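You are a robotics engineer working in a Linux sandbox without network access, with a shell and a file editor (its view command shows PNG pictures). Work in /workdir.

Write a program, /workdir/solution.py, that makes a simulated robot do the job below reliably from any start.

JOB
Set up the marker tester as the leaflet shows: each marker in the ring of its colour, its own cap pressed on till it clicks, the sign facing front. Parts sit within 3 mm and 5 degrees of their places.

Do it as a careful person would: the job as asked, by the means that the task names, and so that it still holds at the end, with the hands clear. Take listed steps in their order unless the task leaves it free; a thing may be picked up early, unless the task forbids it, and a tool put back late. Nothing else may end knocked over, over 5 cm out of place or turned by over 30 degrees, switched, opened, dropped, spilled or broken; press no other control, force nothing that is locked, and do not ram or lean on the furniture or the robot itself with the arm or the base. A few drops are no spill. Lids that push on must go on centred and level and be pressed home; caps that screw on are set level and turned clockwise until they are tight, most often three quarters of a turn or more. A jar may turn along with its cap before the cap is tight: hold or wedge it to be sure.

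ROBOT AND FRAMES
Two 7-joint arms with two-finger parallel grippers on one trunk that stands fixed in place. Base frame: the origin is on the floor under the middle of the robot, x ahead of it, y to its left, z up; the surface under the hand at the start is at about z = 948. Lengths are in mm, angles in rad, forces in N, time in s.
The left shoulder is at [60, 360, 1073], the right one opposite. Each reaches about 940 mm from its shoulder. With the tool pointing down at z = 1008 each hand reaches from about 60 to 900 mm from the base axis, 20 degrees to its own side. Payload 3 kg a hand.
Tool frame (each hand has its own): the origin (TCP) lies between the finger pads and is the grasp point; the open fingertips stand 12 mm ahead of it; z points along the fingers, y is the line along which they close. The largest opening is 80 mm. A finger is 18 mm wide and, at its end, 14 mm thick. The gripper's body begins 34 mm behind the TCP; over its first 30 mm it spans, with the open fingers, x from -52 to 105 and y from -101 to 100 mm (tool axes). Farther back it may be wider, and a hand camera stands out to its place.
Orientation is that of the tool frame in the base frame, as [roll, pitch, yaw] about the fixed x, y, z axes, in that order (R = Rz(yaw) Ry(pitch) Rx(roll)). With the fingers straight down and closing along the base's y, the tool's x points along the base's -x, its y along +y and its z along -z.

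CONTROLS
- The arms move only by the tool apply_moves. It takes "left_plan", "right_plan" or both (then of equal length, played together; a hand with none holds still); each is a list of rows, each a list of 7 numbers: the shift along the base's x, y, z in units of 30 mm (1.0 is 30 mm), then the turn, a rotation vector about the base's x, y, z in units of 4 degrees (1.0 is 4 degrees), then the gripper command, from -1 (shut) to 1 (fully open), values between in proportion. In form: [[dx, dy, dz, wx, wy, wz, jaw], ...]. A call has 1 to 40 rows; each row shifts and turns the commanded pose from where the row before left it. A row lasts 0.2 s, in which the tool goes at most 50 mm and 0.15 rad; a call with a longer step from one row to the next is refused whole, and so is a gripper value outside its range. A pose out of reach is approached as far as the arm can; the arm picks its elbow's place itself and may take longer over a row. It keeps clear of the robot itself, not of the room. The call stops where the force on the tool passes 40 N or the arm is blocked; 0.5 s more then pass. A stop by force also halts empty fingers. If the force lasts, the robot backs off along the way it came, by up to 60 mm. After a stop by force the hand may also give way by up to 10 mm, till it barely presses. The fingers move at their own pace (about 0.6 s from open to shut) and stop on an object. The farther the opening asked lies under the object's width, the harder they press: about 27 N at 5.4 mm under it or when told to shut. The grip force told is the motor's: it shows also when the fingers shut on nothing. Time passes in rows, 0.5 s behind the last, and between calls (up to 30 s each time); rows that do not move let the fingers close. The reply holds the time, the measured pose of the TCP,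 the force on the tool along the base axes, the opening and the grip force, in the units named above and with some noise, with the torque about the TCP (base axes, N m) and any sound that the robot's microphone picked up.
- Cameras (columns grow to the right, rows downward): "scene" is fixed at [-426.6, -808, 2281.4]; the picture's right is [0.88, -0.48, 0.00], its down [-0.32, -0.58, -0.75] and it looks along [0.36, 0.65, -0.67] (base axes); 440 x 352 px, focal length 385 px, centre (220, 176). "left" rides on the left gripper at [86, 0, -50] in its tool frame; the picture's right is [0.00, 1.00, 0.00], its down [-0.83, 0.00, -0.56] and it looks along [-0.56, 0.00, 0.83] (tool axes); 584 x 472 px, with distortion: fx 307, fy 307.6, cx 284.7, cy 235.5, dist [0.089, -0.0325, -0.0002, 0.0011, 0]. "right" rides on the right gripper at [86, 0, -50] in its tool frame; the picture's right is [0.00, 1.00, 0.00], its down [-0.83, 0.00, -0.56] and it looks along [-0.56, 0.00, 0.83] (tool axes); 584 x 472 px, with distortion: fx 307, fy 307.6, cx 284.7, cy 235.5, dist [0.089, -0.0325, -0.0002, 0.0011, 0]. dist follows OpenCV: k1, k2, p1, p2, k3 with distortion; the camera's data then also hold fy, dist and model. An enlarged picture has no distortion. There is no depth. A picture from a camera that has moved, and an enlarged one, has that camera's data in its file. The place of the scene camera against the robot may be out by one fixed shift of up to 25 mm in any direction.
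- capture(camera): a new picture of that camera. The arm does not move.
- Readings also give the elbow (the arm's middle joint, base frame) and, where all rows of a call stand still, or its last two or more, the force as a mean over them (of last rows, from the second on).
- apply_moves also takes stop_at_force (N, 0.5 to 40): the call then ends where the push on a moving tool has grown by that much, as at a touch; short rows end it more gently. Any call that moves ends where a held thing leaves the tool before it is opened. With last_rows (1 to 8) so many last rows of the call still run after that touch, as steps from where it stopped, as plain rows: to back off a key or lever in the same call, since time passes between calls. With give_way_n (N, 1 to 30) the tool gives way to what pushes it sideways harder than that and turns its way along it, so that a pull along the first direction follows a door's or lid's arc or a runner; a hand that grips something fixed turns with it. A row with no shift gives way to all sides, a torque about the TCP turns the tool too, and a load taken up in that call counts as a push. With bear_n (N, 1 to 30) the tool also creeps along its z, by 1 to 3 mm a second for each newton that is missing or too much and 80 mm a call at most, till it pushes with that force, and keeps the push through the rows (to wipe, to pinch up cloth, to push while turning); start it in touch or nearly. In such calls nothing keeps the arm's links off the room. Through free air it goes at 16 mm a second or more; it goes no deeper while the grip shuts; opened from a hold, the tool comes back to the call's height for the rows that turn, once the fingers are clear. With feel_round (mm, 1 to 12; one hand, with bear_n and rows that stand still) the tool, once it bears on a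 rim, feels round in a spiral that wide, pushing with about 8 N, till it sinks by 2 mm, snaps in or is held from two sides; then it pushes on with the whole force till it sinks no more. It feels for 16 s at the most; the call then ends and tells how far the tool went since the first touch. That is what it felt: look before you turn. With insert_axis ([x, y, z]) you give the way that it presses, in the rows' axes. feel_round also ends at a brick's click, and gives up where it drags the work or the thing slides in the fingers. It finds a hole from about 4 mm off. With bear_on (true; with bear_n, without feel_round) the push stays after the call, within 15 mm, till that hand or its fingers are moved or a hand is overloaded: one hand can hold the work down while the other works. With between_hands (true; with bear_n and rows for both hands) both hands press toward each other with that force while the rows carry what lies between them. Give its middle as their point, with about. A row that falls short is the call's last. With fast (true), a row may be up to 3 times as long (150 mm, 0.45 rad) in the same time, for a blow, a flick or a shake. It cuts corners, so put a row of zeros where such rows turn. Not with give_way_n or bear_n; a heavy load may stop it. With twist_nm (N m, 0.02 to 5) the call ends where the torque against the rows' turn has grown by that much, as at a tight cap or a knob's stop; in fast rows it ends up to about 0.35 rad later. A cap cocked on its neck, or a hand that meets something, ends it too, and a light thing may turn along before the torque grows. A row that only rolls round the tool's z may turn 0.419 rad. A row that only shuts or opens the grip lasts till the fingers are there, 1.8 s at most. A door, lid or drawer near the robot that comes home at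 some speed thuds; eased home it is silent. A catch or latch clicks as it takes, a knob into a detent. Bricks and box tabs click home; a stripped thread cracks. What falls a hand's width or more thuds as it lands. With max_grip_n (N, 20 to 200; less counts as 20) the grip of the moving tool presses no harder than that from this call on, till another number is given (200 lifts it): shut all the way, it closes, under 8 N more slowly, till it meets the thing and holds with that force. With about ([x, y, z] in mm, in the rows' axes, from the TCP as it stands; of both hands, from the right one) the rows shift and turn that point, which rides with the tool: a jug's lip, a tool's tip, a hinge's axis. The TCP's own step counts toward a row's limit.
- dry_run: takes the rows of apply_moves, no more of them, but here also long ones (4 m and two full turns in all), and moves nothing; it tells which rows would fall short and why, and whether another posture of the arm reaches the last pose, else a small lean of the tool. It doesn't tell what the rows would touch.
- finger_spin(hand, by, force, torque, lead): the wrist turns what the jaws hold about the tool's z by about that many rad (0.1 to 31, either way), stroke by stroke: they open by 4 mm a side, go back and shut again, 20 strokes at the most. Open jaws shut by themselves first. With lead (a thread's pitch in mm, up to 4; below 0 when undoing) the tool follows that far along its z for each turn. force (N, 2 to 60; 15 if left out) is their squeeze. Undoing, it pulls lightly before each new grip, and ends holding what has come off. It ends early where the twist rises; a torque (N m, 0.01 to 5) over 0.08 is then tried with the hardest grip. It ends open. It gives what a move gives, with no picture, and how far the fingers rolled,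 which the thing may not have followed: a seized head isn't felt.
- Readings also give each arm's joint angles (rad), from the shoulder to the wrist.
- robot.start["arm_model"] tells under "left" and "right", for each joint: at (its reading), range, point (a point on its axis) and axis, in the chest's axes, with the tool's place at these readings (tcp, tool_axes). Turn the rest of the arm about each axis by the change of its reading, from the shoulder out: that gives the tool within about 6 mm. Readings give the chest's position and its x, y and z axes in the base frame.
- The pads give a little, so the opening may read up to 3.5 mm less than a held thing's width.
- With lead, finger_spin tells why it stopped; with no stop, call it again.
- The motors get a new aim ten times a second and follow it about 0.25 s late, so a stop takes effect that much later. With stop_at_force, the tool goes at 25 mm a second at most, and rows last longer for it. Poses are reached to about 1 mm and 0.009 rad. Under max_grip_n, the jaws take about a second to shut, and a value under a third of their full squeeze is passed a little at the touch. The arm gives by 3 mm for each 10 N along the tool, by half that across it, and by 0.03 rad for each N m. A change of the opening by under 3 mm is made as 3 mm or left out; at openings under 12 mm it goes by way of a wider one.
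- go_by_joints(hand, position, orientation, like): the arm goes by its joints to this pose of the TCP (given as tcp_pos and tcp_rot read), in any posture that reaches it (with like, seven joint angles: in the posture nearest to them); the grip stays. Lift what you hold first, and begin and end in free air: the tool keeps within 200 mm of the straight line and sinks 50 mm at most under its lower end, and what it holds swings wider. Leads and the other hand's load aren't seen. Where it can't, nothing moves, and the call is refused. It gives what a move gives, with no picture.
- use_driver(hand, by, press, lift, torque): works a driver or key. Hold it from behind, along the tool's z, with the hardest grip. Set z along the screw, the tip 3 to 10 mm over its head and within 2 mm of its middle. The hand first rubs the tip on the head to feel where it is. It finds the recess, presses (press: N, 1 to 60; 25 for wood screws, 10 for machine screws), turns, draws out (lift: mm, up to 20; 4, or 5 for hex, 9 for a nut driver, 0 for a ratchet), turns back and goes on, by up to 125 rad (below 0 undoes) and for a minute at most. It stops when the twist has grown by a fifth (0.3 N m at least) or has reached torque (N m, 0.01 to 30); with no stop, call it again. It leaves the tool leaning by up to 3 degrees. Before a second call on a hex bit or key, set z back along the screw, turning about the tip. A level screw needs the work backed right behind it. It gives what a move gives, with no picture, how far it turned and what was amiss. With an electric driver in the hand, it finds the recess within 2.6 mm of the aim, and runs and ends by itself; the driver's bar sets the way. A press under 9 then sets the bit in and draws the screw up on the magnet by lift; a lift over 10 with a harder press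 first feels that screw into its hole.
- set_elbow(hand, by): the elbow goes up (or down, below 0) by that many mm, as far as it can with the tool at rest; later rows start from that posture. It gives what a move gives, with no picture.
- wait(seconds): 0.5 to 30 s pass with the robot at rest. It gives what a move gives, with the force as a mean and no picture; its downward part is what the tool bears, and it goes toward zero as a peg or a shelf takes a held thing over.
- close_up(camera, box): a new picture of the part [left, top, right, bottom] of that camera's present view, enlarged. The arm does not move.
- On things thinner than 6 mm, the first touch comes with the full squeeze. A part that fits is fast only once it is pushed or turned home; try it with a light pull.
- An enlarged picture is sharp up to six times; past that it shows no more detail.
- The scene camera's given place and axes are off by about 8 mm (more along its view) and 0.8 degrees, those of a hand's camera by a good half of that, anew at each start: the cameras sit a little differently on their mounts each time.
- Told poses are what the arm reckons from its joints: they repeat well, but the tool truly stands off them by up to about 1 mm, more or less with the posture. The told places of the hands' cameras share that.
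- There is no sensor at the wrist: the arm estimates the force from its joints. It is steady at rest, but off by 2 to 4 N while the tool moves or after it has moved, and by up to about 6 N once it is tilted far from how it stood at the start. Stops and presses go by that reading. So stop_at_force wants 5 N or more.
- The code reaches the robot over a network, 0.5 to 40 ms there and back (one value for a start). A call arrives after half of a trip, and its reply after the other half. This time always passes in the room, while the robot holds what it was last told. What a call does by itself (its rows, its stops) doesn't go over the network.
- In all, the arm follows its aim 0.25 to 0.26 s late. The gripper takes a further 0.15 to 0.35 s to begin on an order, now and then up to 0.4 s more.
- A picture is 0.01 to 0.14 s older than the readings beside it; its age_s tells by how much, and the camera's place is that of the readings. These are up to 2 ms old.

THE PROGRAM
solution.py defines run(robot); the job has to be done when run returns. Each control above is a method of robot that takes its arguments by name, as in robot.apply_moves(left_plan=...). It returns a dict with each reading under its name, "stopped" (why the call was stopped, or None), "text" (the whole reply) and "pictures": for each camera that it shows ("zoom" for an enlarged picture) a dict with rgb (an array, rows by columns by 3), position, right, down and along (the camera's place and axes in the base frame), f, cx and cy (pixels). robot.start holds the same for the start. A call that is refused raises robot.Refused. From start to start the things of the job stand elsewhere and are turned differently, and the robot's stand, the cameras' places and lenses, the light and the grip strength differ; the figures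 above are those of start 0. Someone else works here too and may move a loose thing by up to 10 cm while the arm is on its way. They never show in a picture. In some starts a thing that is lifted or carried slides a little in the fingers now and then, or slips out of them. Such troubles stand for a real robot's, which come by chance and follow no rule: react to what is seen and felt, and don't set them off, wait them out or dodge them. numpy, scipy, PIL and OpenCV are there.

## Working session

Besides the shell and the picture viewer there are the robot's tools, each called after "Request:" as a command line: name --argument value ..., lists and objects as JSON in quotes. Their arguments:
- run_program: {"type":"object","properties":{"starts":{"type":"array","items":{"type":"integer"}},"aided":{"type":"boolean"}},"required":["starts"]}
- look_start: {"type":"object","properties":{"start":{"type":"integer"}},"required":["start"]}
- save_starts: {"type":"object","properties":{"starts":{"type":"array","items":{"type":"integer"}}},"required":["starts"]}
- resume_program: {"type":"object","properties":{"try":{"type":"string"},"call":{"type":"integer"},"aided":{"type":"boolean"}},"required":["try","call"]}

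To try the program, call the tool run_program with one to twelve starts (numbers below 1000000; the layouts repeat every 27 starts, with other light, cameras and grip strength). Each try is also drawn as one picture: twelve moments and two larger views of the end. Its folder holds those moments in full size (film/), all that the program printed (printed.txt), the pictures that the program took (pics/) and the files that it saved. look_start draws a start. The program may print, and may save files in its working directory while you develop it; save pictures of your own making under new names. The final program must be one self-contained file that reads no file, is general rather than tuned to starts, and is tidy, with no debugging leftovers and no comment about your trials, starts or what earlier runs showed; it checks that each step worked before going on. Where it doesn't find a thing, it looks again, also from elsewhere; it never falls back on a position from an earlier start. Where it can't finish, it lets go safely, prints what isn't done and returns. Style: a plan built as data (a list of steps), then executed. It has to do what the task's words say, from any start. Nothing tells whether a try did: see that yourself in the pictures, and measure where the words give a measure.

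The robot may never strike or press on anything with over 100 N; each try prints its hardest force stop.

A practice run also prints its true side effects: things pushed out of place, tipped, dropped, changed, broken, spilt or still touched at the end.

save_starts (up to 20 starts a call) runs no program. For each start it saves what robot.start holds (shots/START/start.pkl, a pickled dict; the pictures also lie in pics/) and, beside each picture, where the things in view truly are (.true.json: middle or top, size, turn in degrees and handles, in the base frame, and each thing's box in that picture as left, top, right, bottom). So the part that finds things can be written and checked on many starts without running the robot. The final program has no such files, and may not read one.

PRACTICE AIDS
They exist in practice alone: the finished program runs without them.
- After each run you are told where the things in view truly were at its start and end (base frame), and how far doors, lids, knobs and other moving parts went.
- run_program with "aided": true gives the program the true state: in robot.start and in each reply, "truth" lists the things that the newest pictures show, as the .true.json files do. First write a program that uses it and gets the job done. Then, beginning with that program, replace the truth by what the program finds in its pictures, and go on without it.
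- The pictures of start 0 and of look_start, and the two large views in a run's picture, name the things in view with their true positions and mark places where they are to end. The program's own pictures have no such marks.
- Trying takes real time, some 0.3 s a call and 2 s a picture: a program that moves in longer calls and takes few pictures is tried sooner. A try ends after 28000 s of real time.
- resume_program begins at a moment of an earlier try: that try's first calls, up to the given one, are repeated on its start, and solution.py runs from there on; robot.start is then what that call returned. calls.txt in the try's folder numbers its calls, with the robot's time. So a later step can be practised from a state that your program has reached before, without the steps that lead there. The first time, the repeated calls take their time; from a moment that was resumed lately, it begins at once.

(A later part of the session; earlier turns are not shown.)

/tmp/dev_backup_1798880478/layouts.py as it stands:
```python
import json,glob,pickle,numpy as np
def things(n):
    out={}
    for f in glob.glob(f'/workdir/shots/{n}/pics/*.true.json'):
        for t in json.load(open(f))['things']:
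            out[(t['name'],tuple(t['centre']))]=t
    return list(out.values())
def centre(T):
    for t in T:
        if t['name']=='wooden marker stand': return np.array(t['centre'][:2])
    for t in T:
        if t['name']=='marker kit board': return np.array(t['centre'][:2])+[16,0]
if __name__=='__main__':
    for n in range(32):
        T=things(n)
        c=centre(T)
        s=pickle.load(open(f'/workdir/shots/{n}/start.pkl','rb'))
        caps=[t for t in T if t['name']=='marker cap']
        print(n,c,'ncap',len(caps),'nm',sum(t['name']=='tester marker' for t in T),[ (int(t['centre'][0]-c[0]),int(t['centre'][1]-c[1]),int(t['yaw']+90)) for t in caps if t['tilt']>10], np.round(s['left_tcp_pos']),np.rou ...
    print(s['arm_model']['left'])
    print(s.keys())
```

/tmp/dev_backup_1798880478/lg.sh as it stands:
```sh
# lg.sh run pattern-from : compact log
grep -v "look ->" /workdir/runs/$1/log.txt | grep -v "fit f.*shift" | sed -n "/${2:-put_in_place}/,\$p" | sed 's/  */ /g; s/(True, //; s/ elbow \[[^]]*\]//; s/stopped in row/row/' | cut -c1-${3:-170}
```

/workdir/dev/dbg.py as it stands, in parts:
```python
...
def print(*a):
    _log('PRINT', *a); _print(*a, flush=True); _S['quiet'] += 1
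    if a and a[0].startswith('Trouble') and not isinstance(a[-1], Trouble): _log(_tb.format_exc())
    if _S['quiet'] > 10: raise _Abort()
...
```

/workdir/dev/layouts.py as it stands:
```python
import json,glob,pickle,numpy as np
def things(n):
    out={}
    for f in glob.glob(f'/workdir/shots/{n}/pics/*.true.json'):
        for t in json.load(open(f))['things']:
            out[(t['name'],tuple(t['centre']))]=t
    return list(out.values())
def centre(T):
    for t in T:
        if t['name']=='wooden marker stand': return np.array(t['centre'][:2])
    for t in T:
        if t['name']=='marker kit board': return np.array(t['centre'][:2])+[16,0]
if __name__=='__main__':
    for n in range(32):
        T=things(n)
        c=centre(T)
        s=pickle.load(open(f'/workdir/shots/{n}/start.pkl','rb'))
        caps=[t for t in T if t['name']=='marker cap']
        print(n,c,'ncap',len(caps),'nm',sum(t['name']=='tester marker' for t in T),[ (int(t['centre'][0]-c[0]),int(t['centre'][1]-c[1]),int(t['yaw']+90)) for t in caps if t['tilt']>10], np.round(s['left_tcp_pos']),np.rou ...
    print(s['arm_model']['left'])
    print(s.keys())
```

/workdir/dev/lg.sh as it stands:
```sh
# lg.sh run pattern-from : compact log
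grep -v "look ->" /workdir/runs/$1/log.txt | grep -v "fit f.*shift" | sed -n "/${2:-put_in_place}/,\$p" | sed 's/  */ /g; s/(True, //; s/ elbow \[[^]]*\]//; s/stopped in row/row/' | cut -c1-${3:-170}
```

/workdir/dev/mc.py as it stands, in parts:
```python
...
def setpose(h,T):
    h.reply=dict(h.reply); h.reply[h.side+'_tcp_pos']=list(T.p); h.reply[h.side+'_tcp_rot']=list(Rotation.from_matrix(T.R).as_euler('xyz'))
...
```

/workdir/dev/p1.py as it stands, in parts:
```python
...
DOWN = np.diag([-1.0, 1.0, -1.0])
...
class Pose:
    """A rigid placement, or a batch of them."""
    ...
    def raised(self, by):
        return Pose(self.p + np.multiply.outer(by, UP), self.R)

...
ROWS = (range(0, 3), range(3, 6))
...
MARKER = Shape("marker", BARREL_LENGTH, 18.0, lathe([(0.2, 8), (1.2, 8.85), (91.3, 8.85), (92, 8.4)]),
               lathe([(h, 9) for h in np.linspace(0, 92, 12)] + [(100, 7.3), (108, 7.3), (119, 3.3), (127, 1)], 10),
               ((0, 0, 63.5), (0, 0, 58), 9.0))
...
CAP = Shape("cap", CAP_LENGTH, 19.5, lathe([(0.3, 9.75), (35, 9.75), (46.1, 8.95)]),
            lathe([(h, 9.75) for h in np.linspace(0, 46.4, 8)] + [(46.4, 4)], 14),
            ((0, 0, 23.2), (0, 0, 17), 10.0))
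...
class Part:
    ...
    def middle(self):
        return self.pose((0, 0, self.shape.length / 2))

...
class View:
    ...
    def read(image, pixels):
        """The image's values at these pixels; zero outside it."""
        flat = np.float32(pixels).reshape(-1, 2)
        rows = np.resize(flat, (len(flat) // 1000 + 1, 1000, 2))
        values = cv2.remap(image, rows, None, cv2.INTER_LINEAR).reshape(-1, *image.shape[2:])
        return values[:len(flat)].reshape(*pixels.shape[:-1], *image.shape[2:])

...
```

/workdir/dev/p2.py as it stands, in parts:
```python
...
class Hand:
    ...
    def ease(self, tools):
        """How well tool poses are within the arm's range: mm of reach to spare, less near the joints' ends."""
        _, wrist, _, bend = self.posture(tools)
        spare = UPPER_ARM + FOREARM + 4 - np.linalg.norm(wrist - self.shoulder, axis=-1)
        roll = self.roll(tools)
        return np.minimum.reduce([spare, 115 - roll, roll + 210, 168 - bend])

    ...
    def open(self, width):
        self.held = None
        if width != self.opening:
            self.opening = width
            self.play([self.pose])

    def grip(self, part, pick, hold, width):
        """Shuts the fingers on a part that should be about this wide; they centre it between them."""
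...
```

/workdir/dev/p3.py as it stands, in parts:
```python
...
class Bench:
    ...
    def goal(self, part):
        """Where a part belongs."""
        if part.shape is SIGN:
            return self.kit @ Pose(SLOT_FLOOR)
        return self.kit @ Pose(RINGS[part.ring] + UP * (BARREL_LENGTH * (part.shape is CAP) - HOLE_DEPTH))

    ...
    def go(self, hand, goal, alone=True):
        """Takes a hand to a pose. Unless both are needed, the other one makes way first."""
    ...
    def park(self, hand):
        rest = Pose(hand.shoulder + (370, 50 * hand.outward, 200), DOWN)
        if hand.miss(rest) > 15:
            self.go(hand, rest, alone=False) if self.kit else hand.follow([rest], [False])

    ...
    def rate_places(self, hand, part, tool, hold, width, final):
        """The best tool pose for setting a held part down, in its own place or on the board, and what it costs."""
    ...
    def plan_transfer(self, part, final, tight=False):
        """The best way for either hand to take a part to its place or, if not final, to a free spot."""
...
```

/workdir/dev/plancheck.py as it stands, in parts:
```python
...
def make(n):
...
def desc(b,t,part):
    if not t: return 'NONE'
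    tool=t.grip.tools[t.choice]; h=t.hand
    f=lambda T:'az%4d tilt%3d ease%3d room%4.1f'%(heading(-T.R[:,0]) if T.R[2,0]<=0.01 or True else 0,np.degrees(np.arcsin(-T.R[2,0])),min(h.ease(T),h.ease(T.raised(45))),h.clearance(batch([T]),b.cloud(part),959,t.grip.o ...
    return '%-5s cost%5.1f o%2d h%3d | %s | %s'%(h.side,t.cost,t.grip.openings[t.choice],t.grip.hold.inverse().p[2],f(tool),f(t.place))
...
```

```bash
cd /workdir; sh dev/lg.sh 020_start29 'put_in_place green marker' 200 | head -70
```

```text
[ 332 763] put_in_place green marker call 225
[ 332 763] choose_transfer -> green marker final=True left cost 7.6 open 30 pick [ 788.1 245.9 1042.8] az -20 tilt 34 place [ 706.5 -42.9 1050. ] az 20 tilt 35
[ 339 774] refit -> (np.True_, 'green marker at [ 789.7 245. 1022. ] tilt 0.6 head -39 err [-0.3 0. -0. ] (tilt 0 yaw 0.0)')
[ 342 780] feel -> touched=False off [ 0.9 0.6 -0.2] F [0.1, -0.1, 1.2]
[ 343 783] grip -> opening 17.9 at [ 789.1 246. 1042.5] off [ 0.8 0.5 -0.4] call 232
[ 345 789] dry: left hand would fall short: row 3 (row 3: joint 1 at its end (1 is at the shoulder); short by 69.0 mm and 0.0 rad; another posture of the arm reaches the last pose)
[ 345 789] dry: left hand would fall short: row 4 (row 4: joint 1 at its end (1 is at the shoulder); short by 69.0 mm and 0.0 rad; another posture of the arm reaches the last pose)
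[ 352 814] stopped: row 2 (left hand): the force on the tool passed its limit at 47 N (the readings are from after the call 239
[ 353 814] PRINT Trouble: the left hand was stopped on its way: row 2 (left hand): the force on the tool passed its limit at 47 N (the readings are from after the stop); the commanded pose is now the 
[ 353 818] stopped: row 3 (left hand): the force on the tool changed by as much as was asked; the commanded pose now li call 240
[ 354 818] feel -> touched=True off [ 0.1 0.2 119.9] F [-0.2, 0.0, 1.1]
[ 357 827] put_in_place green marker call 242
[ 357 827] find green marker
[ 365 842] refit -> (np.True_, 'green marker at [ 748.9 -20.8 1022.1] tilt 90.0 head 29 err [ 0.9 0.2 -0.9] (tilt 90 yaw 29.0)')
[ 365 842] find -> green marker at [ 748.9 -20.8 1022.1] tilt 90.0 head 29 err [ 0.9 0.2 -0.9] (tilt 90 yaw 29.0)
[ 365 844] choose_transfer -> green marker final=False left cost 26.8 open 26 pick [ 717.9 -38.1 1033.6] az -151 tilt -40 place [604.7 -27.2 978.6] az -111 tilt -40
[ 378 862] refit -> (np.True_, 'green marker at [ 749.7 -19.9 1022.1] tilt 90.0 head 29 err [ 1.7 1.1 -0.9] (tilt 90 yaw 29.0)')
[ 381 868] feel -> touched=False off [ 0.2 0.4 -0.1] F [-0.6, -0.2, 1.4]
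[ 382 871] grip -> opening 16.8 at [ 718.6 -36.6 1033.5] off [ 0.1 0.4 -0.1] call 256
[ 382 875] heard thud call 257
[ 382 875] stopped: row 5 (left hand): the held thing left the tool; the commanded pose is now the measured one call 257
[ 384 875] PRINT Trouble: the green marker slipped out of the fingers
[ 386 880] put_in_place red marker call 259
[ 386 880] choose_transfer -> red marker final=True left cost 5.3 open 30 pick [ 788.4 186. 1038.3] az -30 tilt 40 place [ 706.6 62.9 1045.9] az -40 tilt 40
[ 396 894] refit -> (np.True_, 'red marker at [ 789.7 185. 1021.7] tilt 0.4 head -32 err [-0.3 -0. -0.3] (tilt 0 yaw 0.0)')
[ 400 900] feel -> touched=False off [-0.3 -0.7 -0.3] F [-1.1, -0.1, 1.0]
[ 401 903] grip -> opening 17.6 at [ 788. 185.6 1038.5] off [-0.1 -0.3 0. ] call 266
[ 407 921] sight_held_rod -> goal off [ 0.3 -0.2 0.2] held red marker at [ 708. 61.5 1079.3] tilt 1.1 head 138 err [ 0. 0.5 -0.7] (tilt 1 yaw -10.0)
[ 412 936] feel -> touched=False off [-0.1 -0.3 2. ] F [-2.3, 0.1, 2.7]
[ 415 944] refit -> (np.True_, 'red marker at [ 708.6 61.7 1029.5] tilt 0.1 head -90 err [ 0.6 -0.3 -1.5] (tilt 0 yaw -10.0)')
[ 415 944] put_in_place -> DONE red marker at [ 708.1 61.7 1029.1] tilt 0.0 head 0 err [ 0.1 -0.3 -1.9] (tilt 0 yaw -10.0)
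[ 415 944] put_in_place green marker call 278
[ 415 944] find green marker
[ 422 957] refit -> (np.False_, 'green marker at [797.3 -28. 948. ] tilt 90.0 head 0 err [ 43.3 14. -102. ] (tilt 0 yaw -11.0)')
[ 422 957] refit -> (np.False_, 'green marker at [797.3 -28. 948. ] tilt 90.0 head 0 err [ 43.3 14. -102. ] (tilt 0 yaw -11.0)')
[ 424 963] refit -> (np.False_, 'green marker at [797.3 -28. 948. ] tilt 90.0 head 0 err [ 43.3 14. -102. ] (tilt 0 yaw -11.0)')
[ 424 963] refit -> (np.False_, 'green marker at [797.3 -28. 948. ] tilt 90.0 head 0 err [ 43.3 14. -102. ] (tilt 0 yaw -11.0)')
[ 424 964] refit -> (np.False_, 'green marker at [797.3 -28. 948. ] tilt 90.0 head 0 err [ 43.3 14. -102. ] (tilt 0 yaw -11.0)')
[ 424 964] refit -> (np.False_, 'green marker at [797.3 -28. 948. ] tilt 90.0 head 0 err [ 43.3 14. -102. ] (tilt 0 yaw -11.0)')
[ 431 976] refit -> (np.False_, 'green marker at [797.3 -28. 948. ] tilt 90.0 head 0 err [ 43.3 14. -102. ] (tilt 0 yaw -11.0)')
[ 431 976] refit -> (np.False_, 'green marker at [797.3 -28. 948. ] tilt 90.0 head 0 err [ 43.3 14. -102. ] (tilt 0 yaw -11.0)')
[ 434 982] refit -> (np.True_, 'green marker at [666.5 -22. 967.1] tilt 90.0 head 8 err [ 5.5 -6. -25.9] (tilt 65 yaw -24.0)')
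[ 434 982] find -> green marker at [666.5 -22. 967.1] tilt 90.0 head 8 err [ 5.5 -6. -25.9] (tilt 65 yaw -24.0)
[ 434 988] choose_transfer -> green marker final=False left cost 11.5 open 26 pick [644.7 -25. 973.1] az 8 tilt -0 place [615.3 -12.1 973.1] az 158 tilt -0
[ 446 1008] refit -> (np.True_, 'green marker at [666.6 -18.8 967.1] tilt 90.0 head 12 err [ 5.6 -2.8 -25.9] (tilt 65 yaw -24.0)')
[ 450 1016] feel -> touched=False off [-0. 0.1 -0.5] F [-0.3, 0.4, 0.6]
[ 452 1023] PRINT Trouble: the fingers shut to 0.0 mm on the green marker
[ 454 1025] put_in_place green marker call 307
[ 454 1025] find green marker
[ 462 1041] refit -> (np.True_, 'green marker at [659.1 -34.3 967.1] tilt 90.0 head -11 err [ 4.1 -11.3 -23.9] (tilt 67 yaw 32.0)')
[ 462 1041] find -> green marker at [659.1 -34.3 967.1] tilt 90.0 head -11 err [ 4.1 -11.3 -23.9] (tilt 67 yaw 32.0)
[ 462 1049] choose_transfer -> green marker final=False left cost 11.7 open 26 pick [642. -31. 977.] az -11 tilt 10 place [611.1 -10.4 977. ] az 159 tilt 10
[ 474 1064] refit -> (np.False_, 'green marker at [659.1 -34.3 967.1] tilt 90.0 head -11 err [ 4.1 -11.3 -23.9] (tilt 67 yaw 32.0)')
[ 474 1064] PRINT Trouble: the green marker is no longer where it was
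[ 474 1064] put_in_place green marker call 318
[ 474 1064] find green marker
[ 480 1076] refit -> (np.False_, 'green marker at [659.1 -34.3 967.1] tilt 90.0 head -11 err [ 4.1 -11.3 -23.9] (tilt 67 yaw 32.0)')
[ 480 1076] refit -> (np.False_, 'green marker at [659.1 -34.3 967.1] tilt 90.0 head -11 err [ 4.1 -11.3 -23.9] (tilt 67 yaw 32.0)')
[ 482 1082] refit -> (np.False_, 'green marker at [659.1 -34.3 967.1] tilt 90.0 head -11 err [ 4.1 -11.3 -23.9] (tilt 67 yaw 32.0)')
[ 482 1082] refit -> (np.False_, 'green marker at [659.1 -34.3 967.1] tilt 90.0 head -11 err [ 4.1 -11.3 -23.9] (tilt 67 yaw 32.0)')
[ 482 1083] refit -> (np.True_, 'green marker at [665.8 -20.7 967.1] tilt 90.0 head 3 err [ 10.8 2.3 -23.9] (tilt 67 yaw 32.0)')
[ 482 1083] find -> green marker at [665.8 -20.7 967.1] tilt 90.0 head 3 err [ 10.8 2.3 -23.9] (tilt 67 yaw 32.0)
[ 482 1089] choose_transfer -> green marker final=False left cost 12.3 open 29 pick [643.8 -21.8 975.6] az -7 tilt -0 place [615.1 -12.4 975.6] az 153 tilt -0
[ 494 1108] refit -> (np.True_, 'green marker at [660.7 -23.7 967.1] tilt 90.0 head 0 err [ 5.7 -0.7 -23.9] (tilt 67 yaw 32.0)')
[ 498 1114] feel -> touched=False off [ 0.1 -0.3 0. ] F [-1.0, 0.7, -0.2]
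[ 499 1117] grip -> opening 17.2 at [638.8 -24.1 975.6] off [ 0.1 -0.3 0. ] call 335
[ 514 1149] feel -> touched=False off [-0.7 -0.1 0.4] F [-0.5, 2.0, 2.3]
[ 516 1156] choose_transfer -> green marker final=True left cost 10.2 open 26 pick [582.1 4.2 975. ] az 153 tilt -45 place [ 699.3 -42.7 1043.6] az 3 tilt 45
[ 520 1163] refit -> (np.True_, 'green marker at [592.6 -3.7 967.1] tilt 90.0 head 157 err [ 1.6 0.3 -0.9] (tilt 90 yaw 157.0)')
[ 526 1172] feel -> touched=False off [ 0.3 0.5 -0.1] F [0.7, 0.2, 1.8]
```

```bash
cd /workdir; for d in runs/019_start* runs/020_start*; do echo -n "$d "; grep -h "calibrate ->" $d/log.txt | sed 's/.*kit/kit/; s/gains.*//' | sed 's/  */ /g' | tr '\n' ' '; grep -h "track_stand" $d/log.txt | head -1 | sed 's/.*kit/| kit/' ; done; cat dev/plancheck.py; sed -n 1,40p runs/020_start40/log.txt | cut -c1-200
```

```text
runs/019_start13 kit [740.3 160.1 959.7] yaw -0.12 L [-2.5, 2.22, 0.39, 0.11, -0.03, -0.43] R [2.45, -1.96, -5.91, 0.21, 0.5, -0.12]  runs/019_start17 kit [740.7 60. 959.2] yaw -0.37 L [-3.04, -0.09, 2.34, 0.48, 0.05, -0.22] R [3.96, -1.64, 0.63, -0.36, -0.33, 0.57]  | kit [740.73, 60.02, 958.9] yaw -0.40 truth [([741.0, 60.0, 986.0], -90.0)]
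runs/019_start2 kit [741. 10.9 959. ] yaw 0.11 L [-4.65, 4.25, -0.18, -0.07, 0.28, 0.03] R [0.73, -1.42, -3.12, 0.12, 0.03, 0.06]  runs/019_start20 kit [740.8 9.6 958.8] yaw 0.12 L [-2.91, 5.34, 1.99, 0.34, 0.13, 0.32] R [-2.55, -4.18, -1.91, 0.13, -0.68, 0.05]  runs/019_start5 kit [741. 110. 959.1] yaw 0.06 L [-0.82, 4.13, -0.21, -0.25, 0.17, -0.47] R [2.33, -2.74, 3.77, 0.05, -0.44, -0.06]  | kit [739.41, 110.56, 959.1] yaw -0.07 truth [([740.0, 110.0, 986.0], -90.0)]
runs/019_start8 kit [740.8 60.6 959.2] yaw -0.09 L [1.86, 1.52, 15.03, -0.26, 0.01, -0.25] R [5.57, -1.91, -1.71, -0.07, -0.11, 0.03]  | kit [740.14, 61.35, 958.98] yaw 0.07 truth [([741.0, 60.0, 986.0], -90.0)]
runs/020_start28 kit [740.7 159.7 959.2] yaw -0.27 L [-2.02, 3.74, -0.53, 0.08, 0.29, 0.48] R [0.46, 0.67, -1.54, -0.4, -0.02, -0.17]  | kit [741.08, 160.45, 959.78] yaw -0.04 truth [([742.0, 160.0, 986.0], -90.0)]
runs/020_start29 kit [741.1 9.7 958.1] yaw 0.05 L [-1.71, 2.24, 0.27, -0.54, 0.51, -0.01] R [-0.93, 0.22, 5.15, 0.16, 0.04, 0.37]  | kit [741.07, 8.77, 957.1] yaw -0.13 truth [([741.0, 10.0, 986.0], -90.0)]
runs/020_start31 kit [741.6 9.9 959.1] yaw 0.39 L [-3.41, 6.03, 1.67, -0.42, -0.21, -0.37] R [4.79, 0.7, 8.18, -0.05, 0.55, -0.35]  | kit [740.97, 9.33, 959.62] yaw 0.46 truth [([741.0, 10.0, 986.0], -90.0)]
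runs/020_start33 kit [741. 59.6 959.4] yaw 0.01 L [-1.57, 0.57, 0.72, 0.13, 0.32, 0.28] R [-0.53, -1.45, 10.39, -0.13, -0.01, 0.25]  | kit [741.03, 59.35, 959.52] yaw -0.04 truth [([741.0, 60.0, 986.0], -90.0)]
runs/020_start36 kit [740.9 59.9 959.4] yaw -0.12 L [3.14, -0.96, 7.14, -0.53, -0.08, 0.56] R [-1.56, -0.31, 2.1, 0.27, -0.06, 0.01]  | kit [739.22, 58.93, 959.32] yaw -0.42 truth [([739.0, 59.0, 986.0], -90.0)]
runs/020_start37 kit [741.2 60.1 959.3] yaw 0.27 L [0.93, 1.83, 8.33, -0.04, -0.51, -0.63] R [-4.38, 1.66, -4.79, -0.05, -0.09, -0.31]  | kit [741.02, 59.98, 958.98] yaw 0.25 truth [([741.0, 60.0, 986.0], -90.0)]
runs/020_start39 kit [740.9 10.5 959.8] yaw -0.29 L [2.01, 0.22, 5.28, 0.04, 0.34, 0.2] R [-0.15, -3.25, -4.04, -0.03, -0.43, 0.15]  | kit [740.97, 10.46, 958.88] yaw -0.20 truth [([741.0, 10.0, 986.0], -90.0)]
runs/020_start40 kit [741.3 160.4 959.8] yaw -0.67 L [-0.22, 3.37, 6.96, 0.08, -0.24, 0.9] R [3.01, -3.16, 4.4, 0.22, -0.11, 0.88]  runs/020_start45 kit [741.1 60.1 958.7] yaw -0.03 L [-1.21, 1.05, 1.98, 0.26, -0.14, 0.3] R [0.76, -2.83, -2.92, 0.29, -0.57, 0.29]  | kit [741.2, 59.28, 958.26] yaw -0.11 truth [([741.0, 60.0, 986.0], -90.0)]
runs/020_start46 kit [741.3 159.5 959.1] yaw -0.45 L [-2.67, 0.86, 2.43, -0.35, 0.21, 0.04] R [0.26, -4.39, 3.29, 0.01, -0.03, 0.35]  | kit [740.59, 160.66, 959.42] yaw -0.10 truth [([741.0, 160.0, 986.0], -90.0)]
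import sys,pickle,time,numpy as np
sys.path.insert(0,'/workdir/dev')
exec(open('/workdir/dev/p1.py').read()+open('/workdir/dev/p2.py').read()+open('/workdir/dev/p3.py').read())
from layouts import things,centre
RC=['blue','purple','black','red','orange','green']
MK={'blue':(-91,175),'orange':(-21,175),'red':(49,175),'black':(-91,235),'purple':(-21,235),'green':(49,235)}
CP={'orange':(-91,-155),'green':(-21,-155),'blue':(49,-155),'purple':(-91,-215),'black':(-21,-215),'red':(49,-215)}
class R: pass
def make(n):
    r=R(); r.start=pickle.load(open(f'/workdir/shots/{n}/start.pkl','rb'))
    T=things(n); c=centre(T)
    if c is None: c=np.array([741.,110])
    b=Bench(r); b.kit=Pose((*c,959))
    caps=[t for t in T if t['name']=='marker cap']
    for (shape,ring),p in b.parts.items():
        p.known=p.ends_known=True
        if shape is SIGN: p.pose=b.kit@Pose((14,-280.5,0),about('z',-90)); continue
        p.colour=RC[ring]
        if shape is MARKER: p.pose=b.kit@Pose((*MK[p.colour],0))
        else:
            t=min(caps,key=lambda t:np.linalg.norm(np.array(t['centre'][:2])-c-CP[p.colour]))
            if t['tilt']<10: p.pose=Pose((*t['centre'][:2],959))
            else:
                Rm=about('z',t['yaw']+90)@about('y',90)
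                p.pose=Pose(np.array((*t['centre'][:2],959+9.75))-Rm[:,2]*23.2,Rm)
    return b
def desc(b,t,part):
    if not t: return 'NONE'
    tool=t.grip.tools[t.choice]; h=t.hand
    f=lambda T:'az%4d tilt%3d ease%3d room%4.1f'%(heading(-T.R[:,0]) if T.R[2,0]<=0.01 or True else 0,np.degrees(np.arcsin(-T.R[2,0])),min(h.ease(T),h.ease(T.raised(45))),h.clearance(batch([T]),b.cloud(part),959,t.grip.openings[t.choice])[0])
    return '%-5s cost%5.1f o%2d h%3d | %s | %s'%(h.side,t.cost,t.grip.openings[t.choice],t.grip.hold.inverse().p[2],f(tool),f(t.place))
if __name__=='__main__':
  for n in map(int,sys.argv[1:]):
    b=make(n); print('== layout',n,b.kit.p)
    order=[]
    for row in ROWS:
        for shape in (MARKER,CAP):
            order+=sorted([b.parts[shape,r] for r in row],key=lambda p:p.middle[0])
    for part in order+[b.parts[SIGN,None]]:
        for k in range(3):
            t0=time.time(); t=b.plan_transfer(part,True); kind='final'
            if (not t or t.cost>12) and part.shape is not SIGN:
                t2=b.plan_transfer(part,False)
                if t2 and (not t or t2.cost+6<t.cost): t=t2; kind='relay'
            if part.shape is CAP or not t or n<3: print('%-14s %s %s %s %.1fs'%(part,'up ' if part.upright else 'lie',kind,desc(b,t,part),time.time()-t0))
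            if not t: break
            part.pose=settled(t.place@t.grip.hold)
            if kind=='final': break
        part.pose=b.goal(part)
[    7   11]    find_stand -> (array([738., 162., 959.]), np.float64(0.0))
[    8   15]    look -> v2 left [ 592.1  183.1 1220.2] az -10 tilt 11 elbow [97.9, 339.0, 1397.0]
[   10   19]    look -> v3 left [ 681.7  178.3 1257. ] az -20 tilt -1 elbow [248.0, 317.0, 1337.0]
[   10   19]       fit f1 v[3] blue q1.00 m0.01 shift [-2.2  1.5  4.6] turn [-0.1 -0.1  0.4]
[   13   25]    look -> v4 left [ 683.5  238.8 1170.8] az -60 tilt 21 elbow [171.9, 352.0, 1380.1]
[   13   25]       fit f2 v[4] blue q0.99 m0.02 shift [-2.1  1.2  1.9] turn [-0.1  0.3  0.3]
[   14   28]    look -> v5 left [ 699.8  184.4 1121. ] az -40 tilt 21 elbow [188.9, 338.9, 1371.9]
[   14   28]       fit f3 v[5] blue q0.99 m0.02 shift [-2.5  1.6  2.4] turn [-0.2  0.2  0.2]
[   17   33]    look -> v6 left [ 753.5  157.8 1086.5] az -10 tilt -1 elbow [298.0, 303.1, 1289.0]
[   17   33]       fit f4 v[6] blue q0.98 m0.03 shift [-2.8 -0.1  4.8] turn [-0.2 -0.1  0.3]
[   19   38]    look -> v7 left [ 737.2  163.5 1091. ] az 10 tilt 11 elbow [248.0, 308.0, 1335.1]
[   19   38]       fit f5 v[7] blue q0.99 m0.02 shift [-1.8 -0.5  3.6] turn [-0.3 -0.1  0.2]
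[   21   42]    look -> v8 left [ 605.6   90.8 1169.7] az 30 tilt 31 elbow [129.1, 314.9, 1388.9]
[   21   42]       fit f6 v[8] blue q0.99 m0.02 shift [-3.  -1.3  1.8] turn [-0.2 -0.4  0.1]
[   28   54]    look -> v9 right [ 567.6   43.9 1305.8] az 40 tilt 11 elbow [188.0, -276.0, 1361.9]
[   30   57]    look -> v10 right [ 647.5  116.  1255.2] az 30 tilt 24 elbow [233.0, -238.9, 1322.0]
[   30   57]       fit f7 v[10] blue q0.98 m0.03 shift [-4.4 -1.6  5.6] turn [-0.2 -0.4 -0. ]
[   32   61]    look -> v11 right [ 635.   161.9 1170.1] az -0 tilt 21 elbow [242.2, -190.0, 1284.0]
[   32   62]       fit f8 v[11] blue q1.00 m0.01 shift [-5.4 -0.6  6. ] turn [-0.3 -0.3  0.1]
[   33   65]    look -> v12 right [ 689.8  153.8 1119.5] az 10 tilt 21 elbow [273.9, -187.0, 1248.9]
[   33   65]       fit f9 v[12] blue q1.00 m0.01 shift [-6.5 -0.9  6.5] turn [-0.2 -0.4 -0.1]
[   40   75]    look -> v13 right [ 717.8  160.3 1068.9] az -170 tilt -33 elbow [297.9, -214.0, 1242.0]
[   40   75]       fit f10 v[13] blue q0.92 m0.12 shift [0.9 0.1 4.7] turn [0.5 0.2 0.3]
[   45   85]    look -> v14 right [ 708.7  127.5 1119.2] az 60 tilt 21 elbow [297.9, -228.9, 1254.0]
[   45   85]       fit f11 v[14] blue q0.99 m0.02 shift [-2.5 -5.   5.7] turn [ 0.1 -0.4 -0.1]
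[   47   89]    look -> v15 right [ 702.5   18.6 1170.2] az 80 tilt 31 elbow [269.0, -321.2, 1320.2]
[   47   89]       fit f12 v[15] blue q0.98 m0.02 shift [ -1.5 -11.1   7.7] turn [ 0.3 -0.5 -0.1]
[   47   89]    calibrate -> kit [741.3 160.4 959.8] yaw -0.67 L [-0.22, 3.37, 6.96, 0.08, -0.24, 0.9] R [3.01, -3.16, 4.4, 0.22, -0.11, 0.88] gains [1.12, 1.17, 1.21] [0.94, 0.92, 0.88] ['blue', 'pur
[   54  100]    look -> v16 right [ 711.   -48.2 1169.6] az -60 tilt 31 elbow [263.1, -222.0, 1289.1]
[   57  106]    look -> v17 right [ 645.1  -81.8 1190.1] az -20 tilt 31 elbow [151.0, -308.0, 1382.2]
[   57  106]       fit f13 v[16, 17] None q0.87 m0.23 shift [-0.1  4.3 -1.7] turn [0.4 1.1 0. ]
[   57  106]    sight_sign -> sign at [ 755.7 -121.3 1045.6] tilt 1.1 head -111 err [ 0.7  0.7 -0.4] (tilt 1 yaw 270.0)
[   57  106]    find_sign -> sign at [ 755.7 -121.3 1045.6] tilt 1.1 head -111 err [ 0.7  0.7 -0.4] (tilt 1 yaw 270.0) faces 89
[   59  111]    look -> v18 right [ 675.    28.8 1172.9] az -50 tilt 11 elbow [270.0, -217.1, 1279.1]
[   62  116]    look -> v19 right [ 633.9  -39.8 1196.1] az 10 tilt 11 elbow [187.2, -297.0, 1366.9]
[   62  116]       fit f14 v[18, 19] blue q0.84 m0.38 shift [0.7 1.4 0.2] turn [ 1.1 -0.4  0. ]
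[   62  117]       fit f15 v[18, 19] blue q0.83 m0.39 shift [ 0.8 -2.7  0.3] turn [-8.9 -0.5  0. ]
[   62  117]       fit f16 v[18, 19] blue q0.82 m0.39 shift [0.8 5.3 0.8] turn [11.  -0.5 -0. ]
[   62  117]       fit f17 v[18, 19] blue q0.00 m1.00 shift [0. 0. 0.] turn [0. 0. 0.]
[   62  117]    refit -> (np.True_, 'blue cap at [800.  -10.5 969.5] tilt 90.0 head 29 err [ 2.  -0.5  0.5] (tilt 90 yaw 30.0)')
```

```bash
cd /workdir; cat > /tmp/t1.py <<'E'
import sys; sys.argv=['x']
exec(open('/workdir/dev/mc.py').read().split("if __name__=='__main__':\n    for seed")[0])
for n in (2,13,5):
  b=make(n); b.surveyed=True
  for h in b.hands: b.park(h)
  for row in ROWS:
    for shape in (MARKER,CAP):
      for part in sorted([b.parts[shape,r] for r in row],key=lambda p:p.middle[0]):
        t=b.plan_transfer(part,True)
        if t and part.upright:
            h=t.hand; setpose(h,t.place.raised(45)); h.held,h.hold=part,t.grip.hold; h.reply[h.side+'_opening']=17.
            place,cost=b.rate_places(h,part,h.pose,h.hold,17,False)
            out='%d %-14s %s cost %.1f ease70 %.0f'%(n,part,desc(b,t,part),cost,h.ease(t.place.raised(70)))
            try:
                if cost<np.inf: b.go(h,place.raised(45))
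            except Trouble as e: out+=' '+str(e)
            print(out); h.held=None
            for h in b.hands: setpose(h,Pose(h.shoulder + (370, 50 * h.outward, 200), DOWN))
        part.pose=b.goal(part)
E
python3 /tmp/t1.py; sed -n 238,243p runs/020_start29/calls.txt | cut -c1-400
```

```text
2 blue marker    right cost  5.5 o30 h 84 | az  50 tilt 40 ease109 room25.7 | az  29 tilt 39 ease 96 room30.0 cost 9.1 ease70 90
2 black marker   left  cost  5.6 o30 h 84 | az -10 tilt 35 ease113 room30.0 | az -59 tilt 34 ease 74 room17.9 cost inf ease70 68
2 purple marker  left  cost  8.6 o30 h 84 | az -19 tilt 45 ease125 room19.5 | az   0 tilt 44 ease 88 room 7.8 cost 5.4 ease70 88
2 purple cap     right cost  7.1 o31 h 38 | az   9 tilt 35 ease110 room14.6 | az  29 tilt 34 ease 93 room11.7 cost 1.8 ease70 85
2 black cap      right cost  9.3 o31 h 39 | az -59 tilt 25 ease 41 room14.8 | az  40 tilt 24 ease 78 room12.4 cost 1.4 ease70 69
2 orange marker  left  cost  4.9 o30 h 84 | az -19 tilt 39 ease120 room30.0 | az -19 tilt 39 ease106 room22.0 cost 7.2 ease70 107
2 red marker     left  cost  7.9 o30 h 83 | az   0 tilt 50 ease101 room12.4 | az -40 tilt 49 ease130 room14.1 cost 5.4 ease70 130
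2 green marker   left  cost  7.7 o30 h 84 | az -10 tilt 35 ease116 room30.0 | az  20 tilt 34 ease 63 room11.2 cost inf ease70 63
2 orange cap     right cost  7.1 o31 h 38 | az  19 tilt 34 ease114 room14.6 | az  29 tilt 34 ease115 room11.7 cost 1.8 ease70 115
2 green cap      right cost  9.9 o31 h 38 | az   9 tilt 40 ease106 room 7.2 | az  39 tilt 39 ease128 room11.6 cost 3.2 ease70 129
2 red cap        right cost 13.9 o31 h 38 | az -50 tilt 40 ease 52 room 7.5 | az -19 tilt 39 ease 61 room 9.6 cost 3.2 ease70 62
13 blue marker    left  cost  5.2 o30 h 84 | az  19 tilt 34 ease 92 room19.2 | az -20 tilt 34 ease122 room26.4 cost inf ease70 123
13 black marker   left  cost  5.1 o30 h 84 | az   0 tilt 40 ease118 room30.0 | az  10 tilt 39 ease 84 room23.7 cost 7.3 ease70 85
13 purple marker  left  cost  8.2 o30 h 84 | az -10 tilt 45 ease128 room17.9 | az   0 tilt 44 ease 98 room 7.8 cost 5.5 ease70 99
13 black cap      left  cost  8.7 o31 h 39 | az -59 tilt 25 ease 88 room14.8 | az -49 tilt 24 ease 91 room12.5 cost 1.4 ease70 82
13 orange marker  left  cost  4.6 o30 h 80 | az   0 tilt 40 ease112 room30.0 | az -10 tilt 39 ease107 room24.8 cost 7.3 ease70 108
13 red marker     left  cost  7.9 o30 h 83 | az   0 tilt 50 ease 75 room12.4 | az -19 tilt 49 ease122 room11.4 cost 5.5 ease70 122
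13 green marker   left  cost  7.2 o30 h 84 | az   0 tilt 35 ease117 room30.0 | az  19 tilt 34 ease 73 room11.2 cost inf ease70 74
13 orange cap     left  cost  7.5 o31 h 38 | az -19 tilt 34 ease103 room14.6 | az -19 tilt 34 ease117 room11.7 cost 1.8 ease70 118
13 green cap      right cost 10.4 o31 h 38 | az   9 tilt 40 ease 96 room 7.2 | az  39 tilt 39 ease101 room11.6 cost 3.2 ease70 94
13 red cap        left  cost 10.6 o31 h 38 | az -50 tilt 40 ease 71 room 7.5 | az -39 tilt 39 ease137 room11.6 cost 3.2 ease70 135
5 blue marker    left  cost  5.4 o30 h 84 | az  19 tilt 34 ease 87 room19.2 | az -20 tilt 34 ease119 room26.4 cost inf ease70 119
5 black marker   left  cost  5.2 o30 h 84 | az   0 tilt 40 ease113 room30.0 | az  10 tilt 39 ease 81 room23.7 cost 7.3 ease70 81
5 purple marker  left  cost  8.3 o30 h 84 | az -10 tilt 45 ease123 room17.9 | az   0 tilt 44 ease 95 room 7.8 cost 5.5 ease70 95
5 purple cap     right cost  7.9 o31 h 38 | az   9 tilt 35 ease101 room14.6 | az  29 tilt 34 ease 44 room11.7 cost 1.8 ease70 36
5 black cap      left  cost  8.9 o31 h 39 | az -59 tilt 25 ease 64 room14.8 | az -49 tilt 24 ease 77 room12.5 cost 1.4 ease70 68
5 orange marker  left  cost  4.7 o30 h 84 | az -10 tilt 40 ease118 room30.0 | az  -9 tilt 39 ease103 room24.8 cost 7.3 ease70 104
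5 red marker     left  cost  7.9 o30 h 83 | az   0 tilt 50 ease 83 room12.4 | az -19 tilt 49 ease115 room11.4 cost 5.5 ease70 118
5 green marker   left  cost  7.4 o30 h 84 | az   0 tilt 35 ease113 room30.0 | az  19 tilt 34 ease 69 room11.2 cost inf ease70 70
5 orange cap     right cost  7.4 o31 h 38 | az  29 tilt 35 ease116 room14.7 | az  29 tilt 34 ease 86 room11.7 cost 1.8 ease70 78
5 green cap      right cost 10.2 o31 h 38 | az   9 tilt 40 ease 99 room 7.2 | az  39 tilt 39 ease122 room11.6 cost 3.2 ease70 120
238 352.2 s apply_moves
239 353.0 s apply_moves
240 354.1 s apply_moves
241 355.2 s apply_moves
242 356.7 s apply_moves
243 356.8 s dry_run
```

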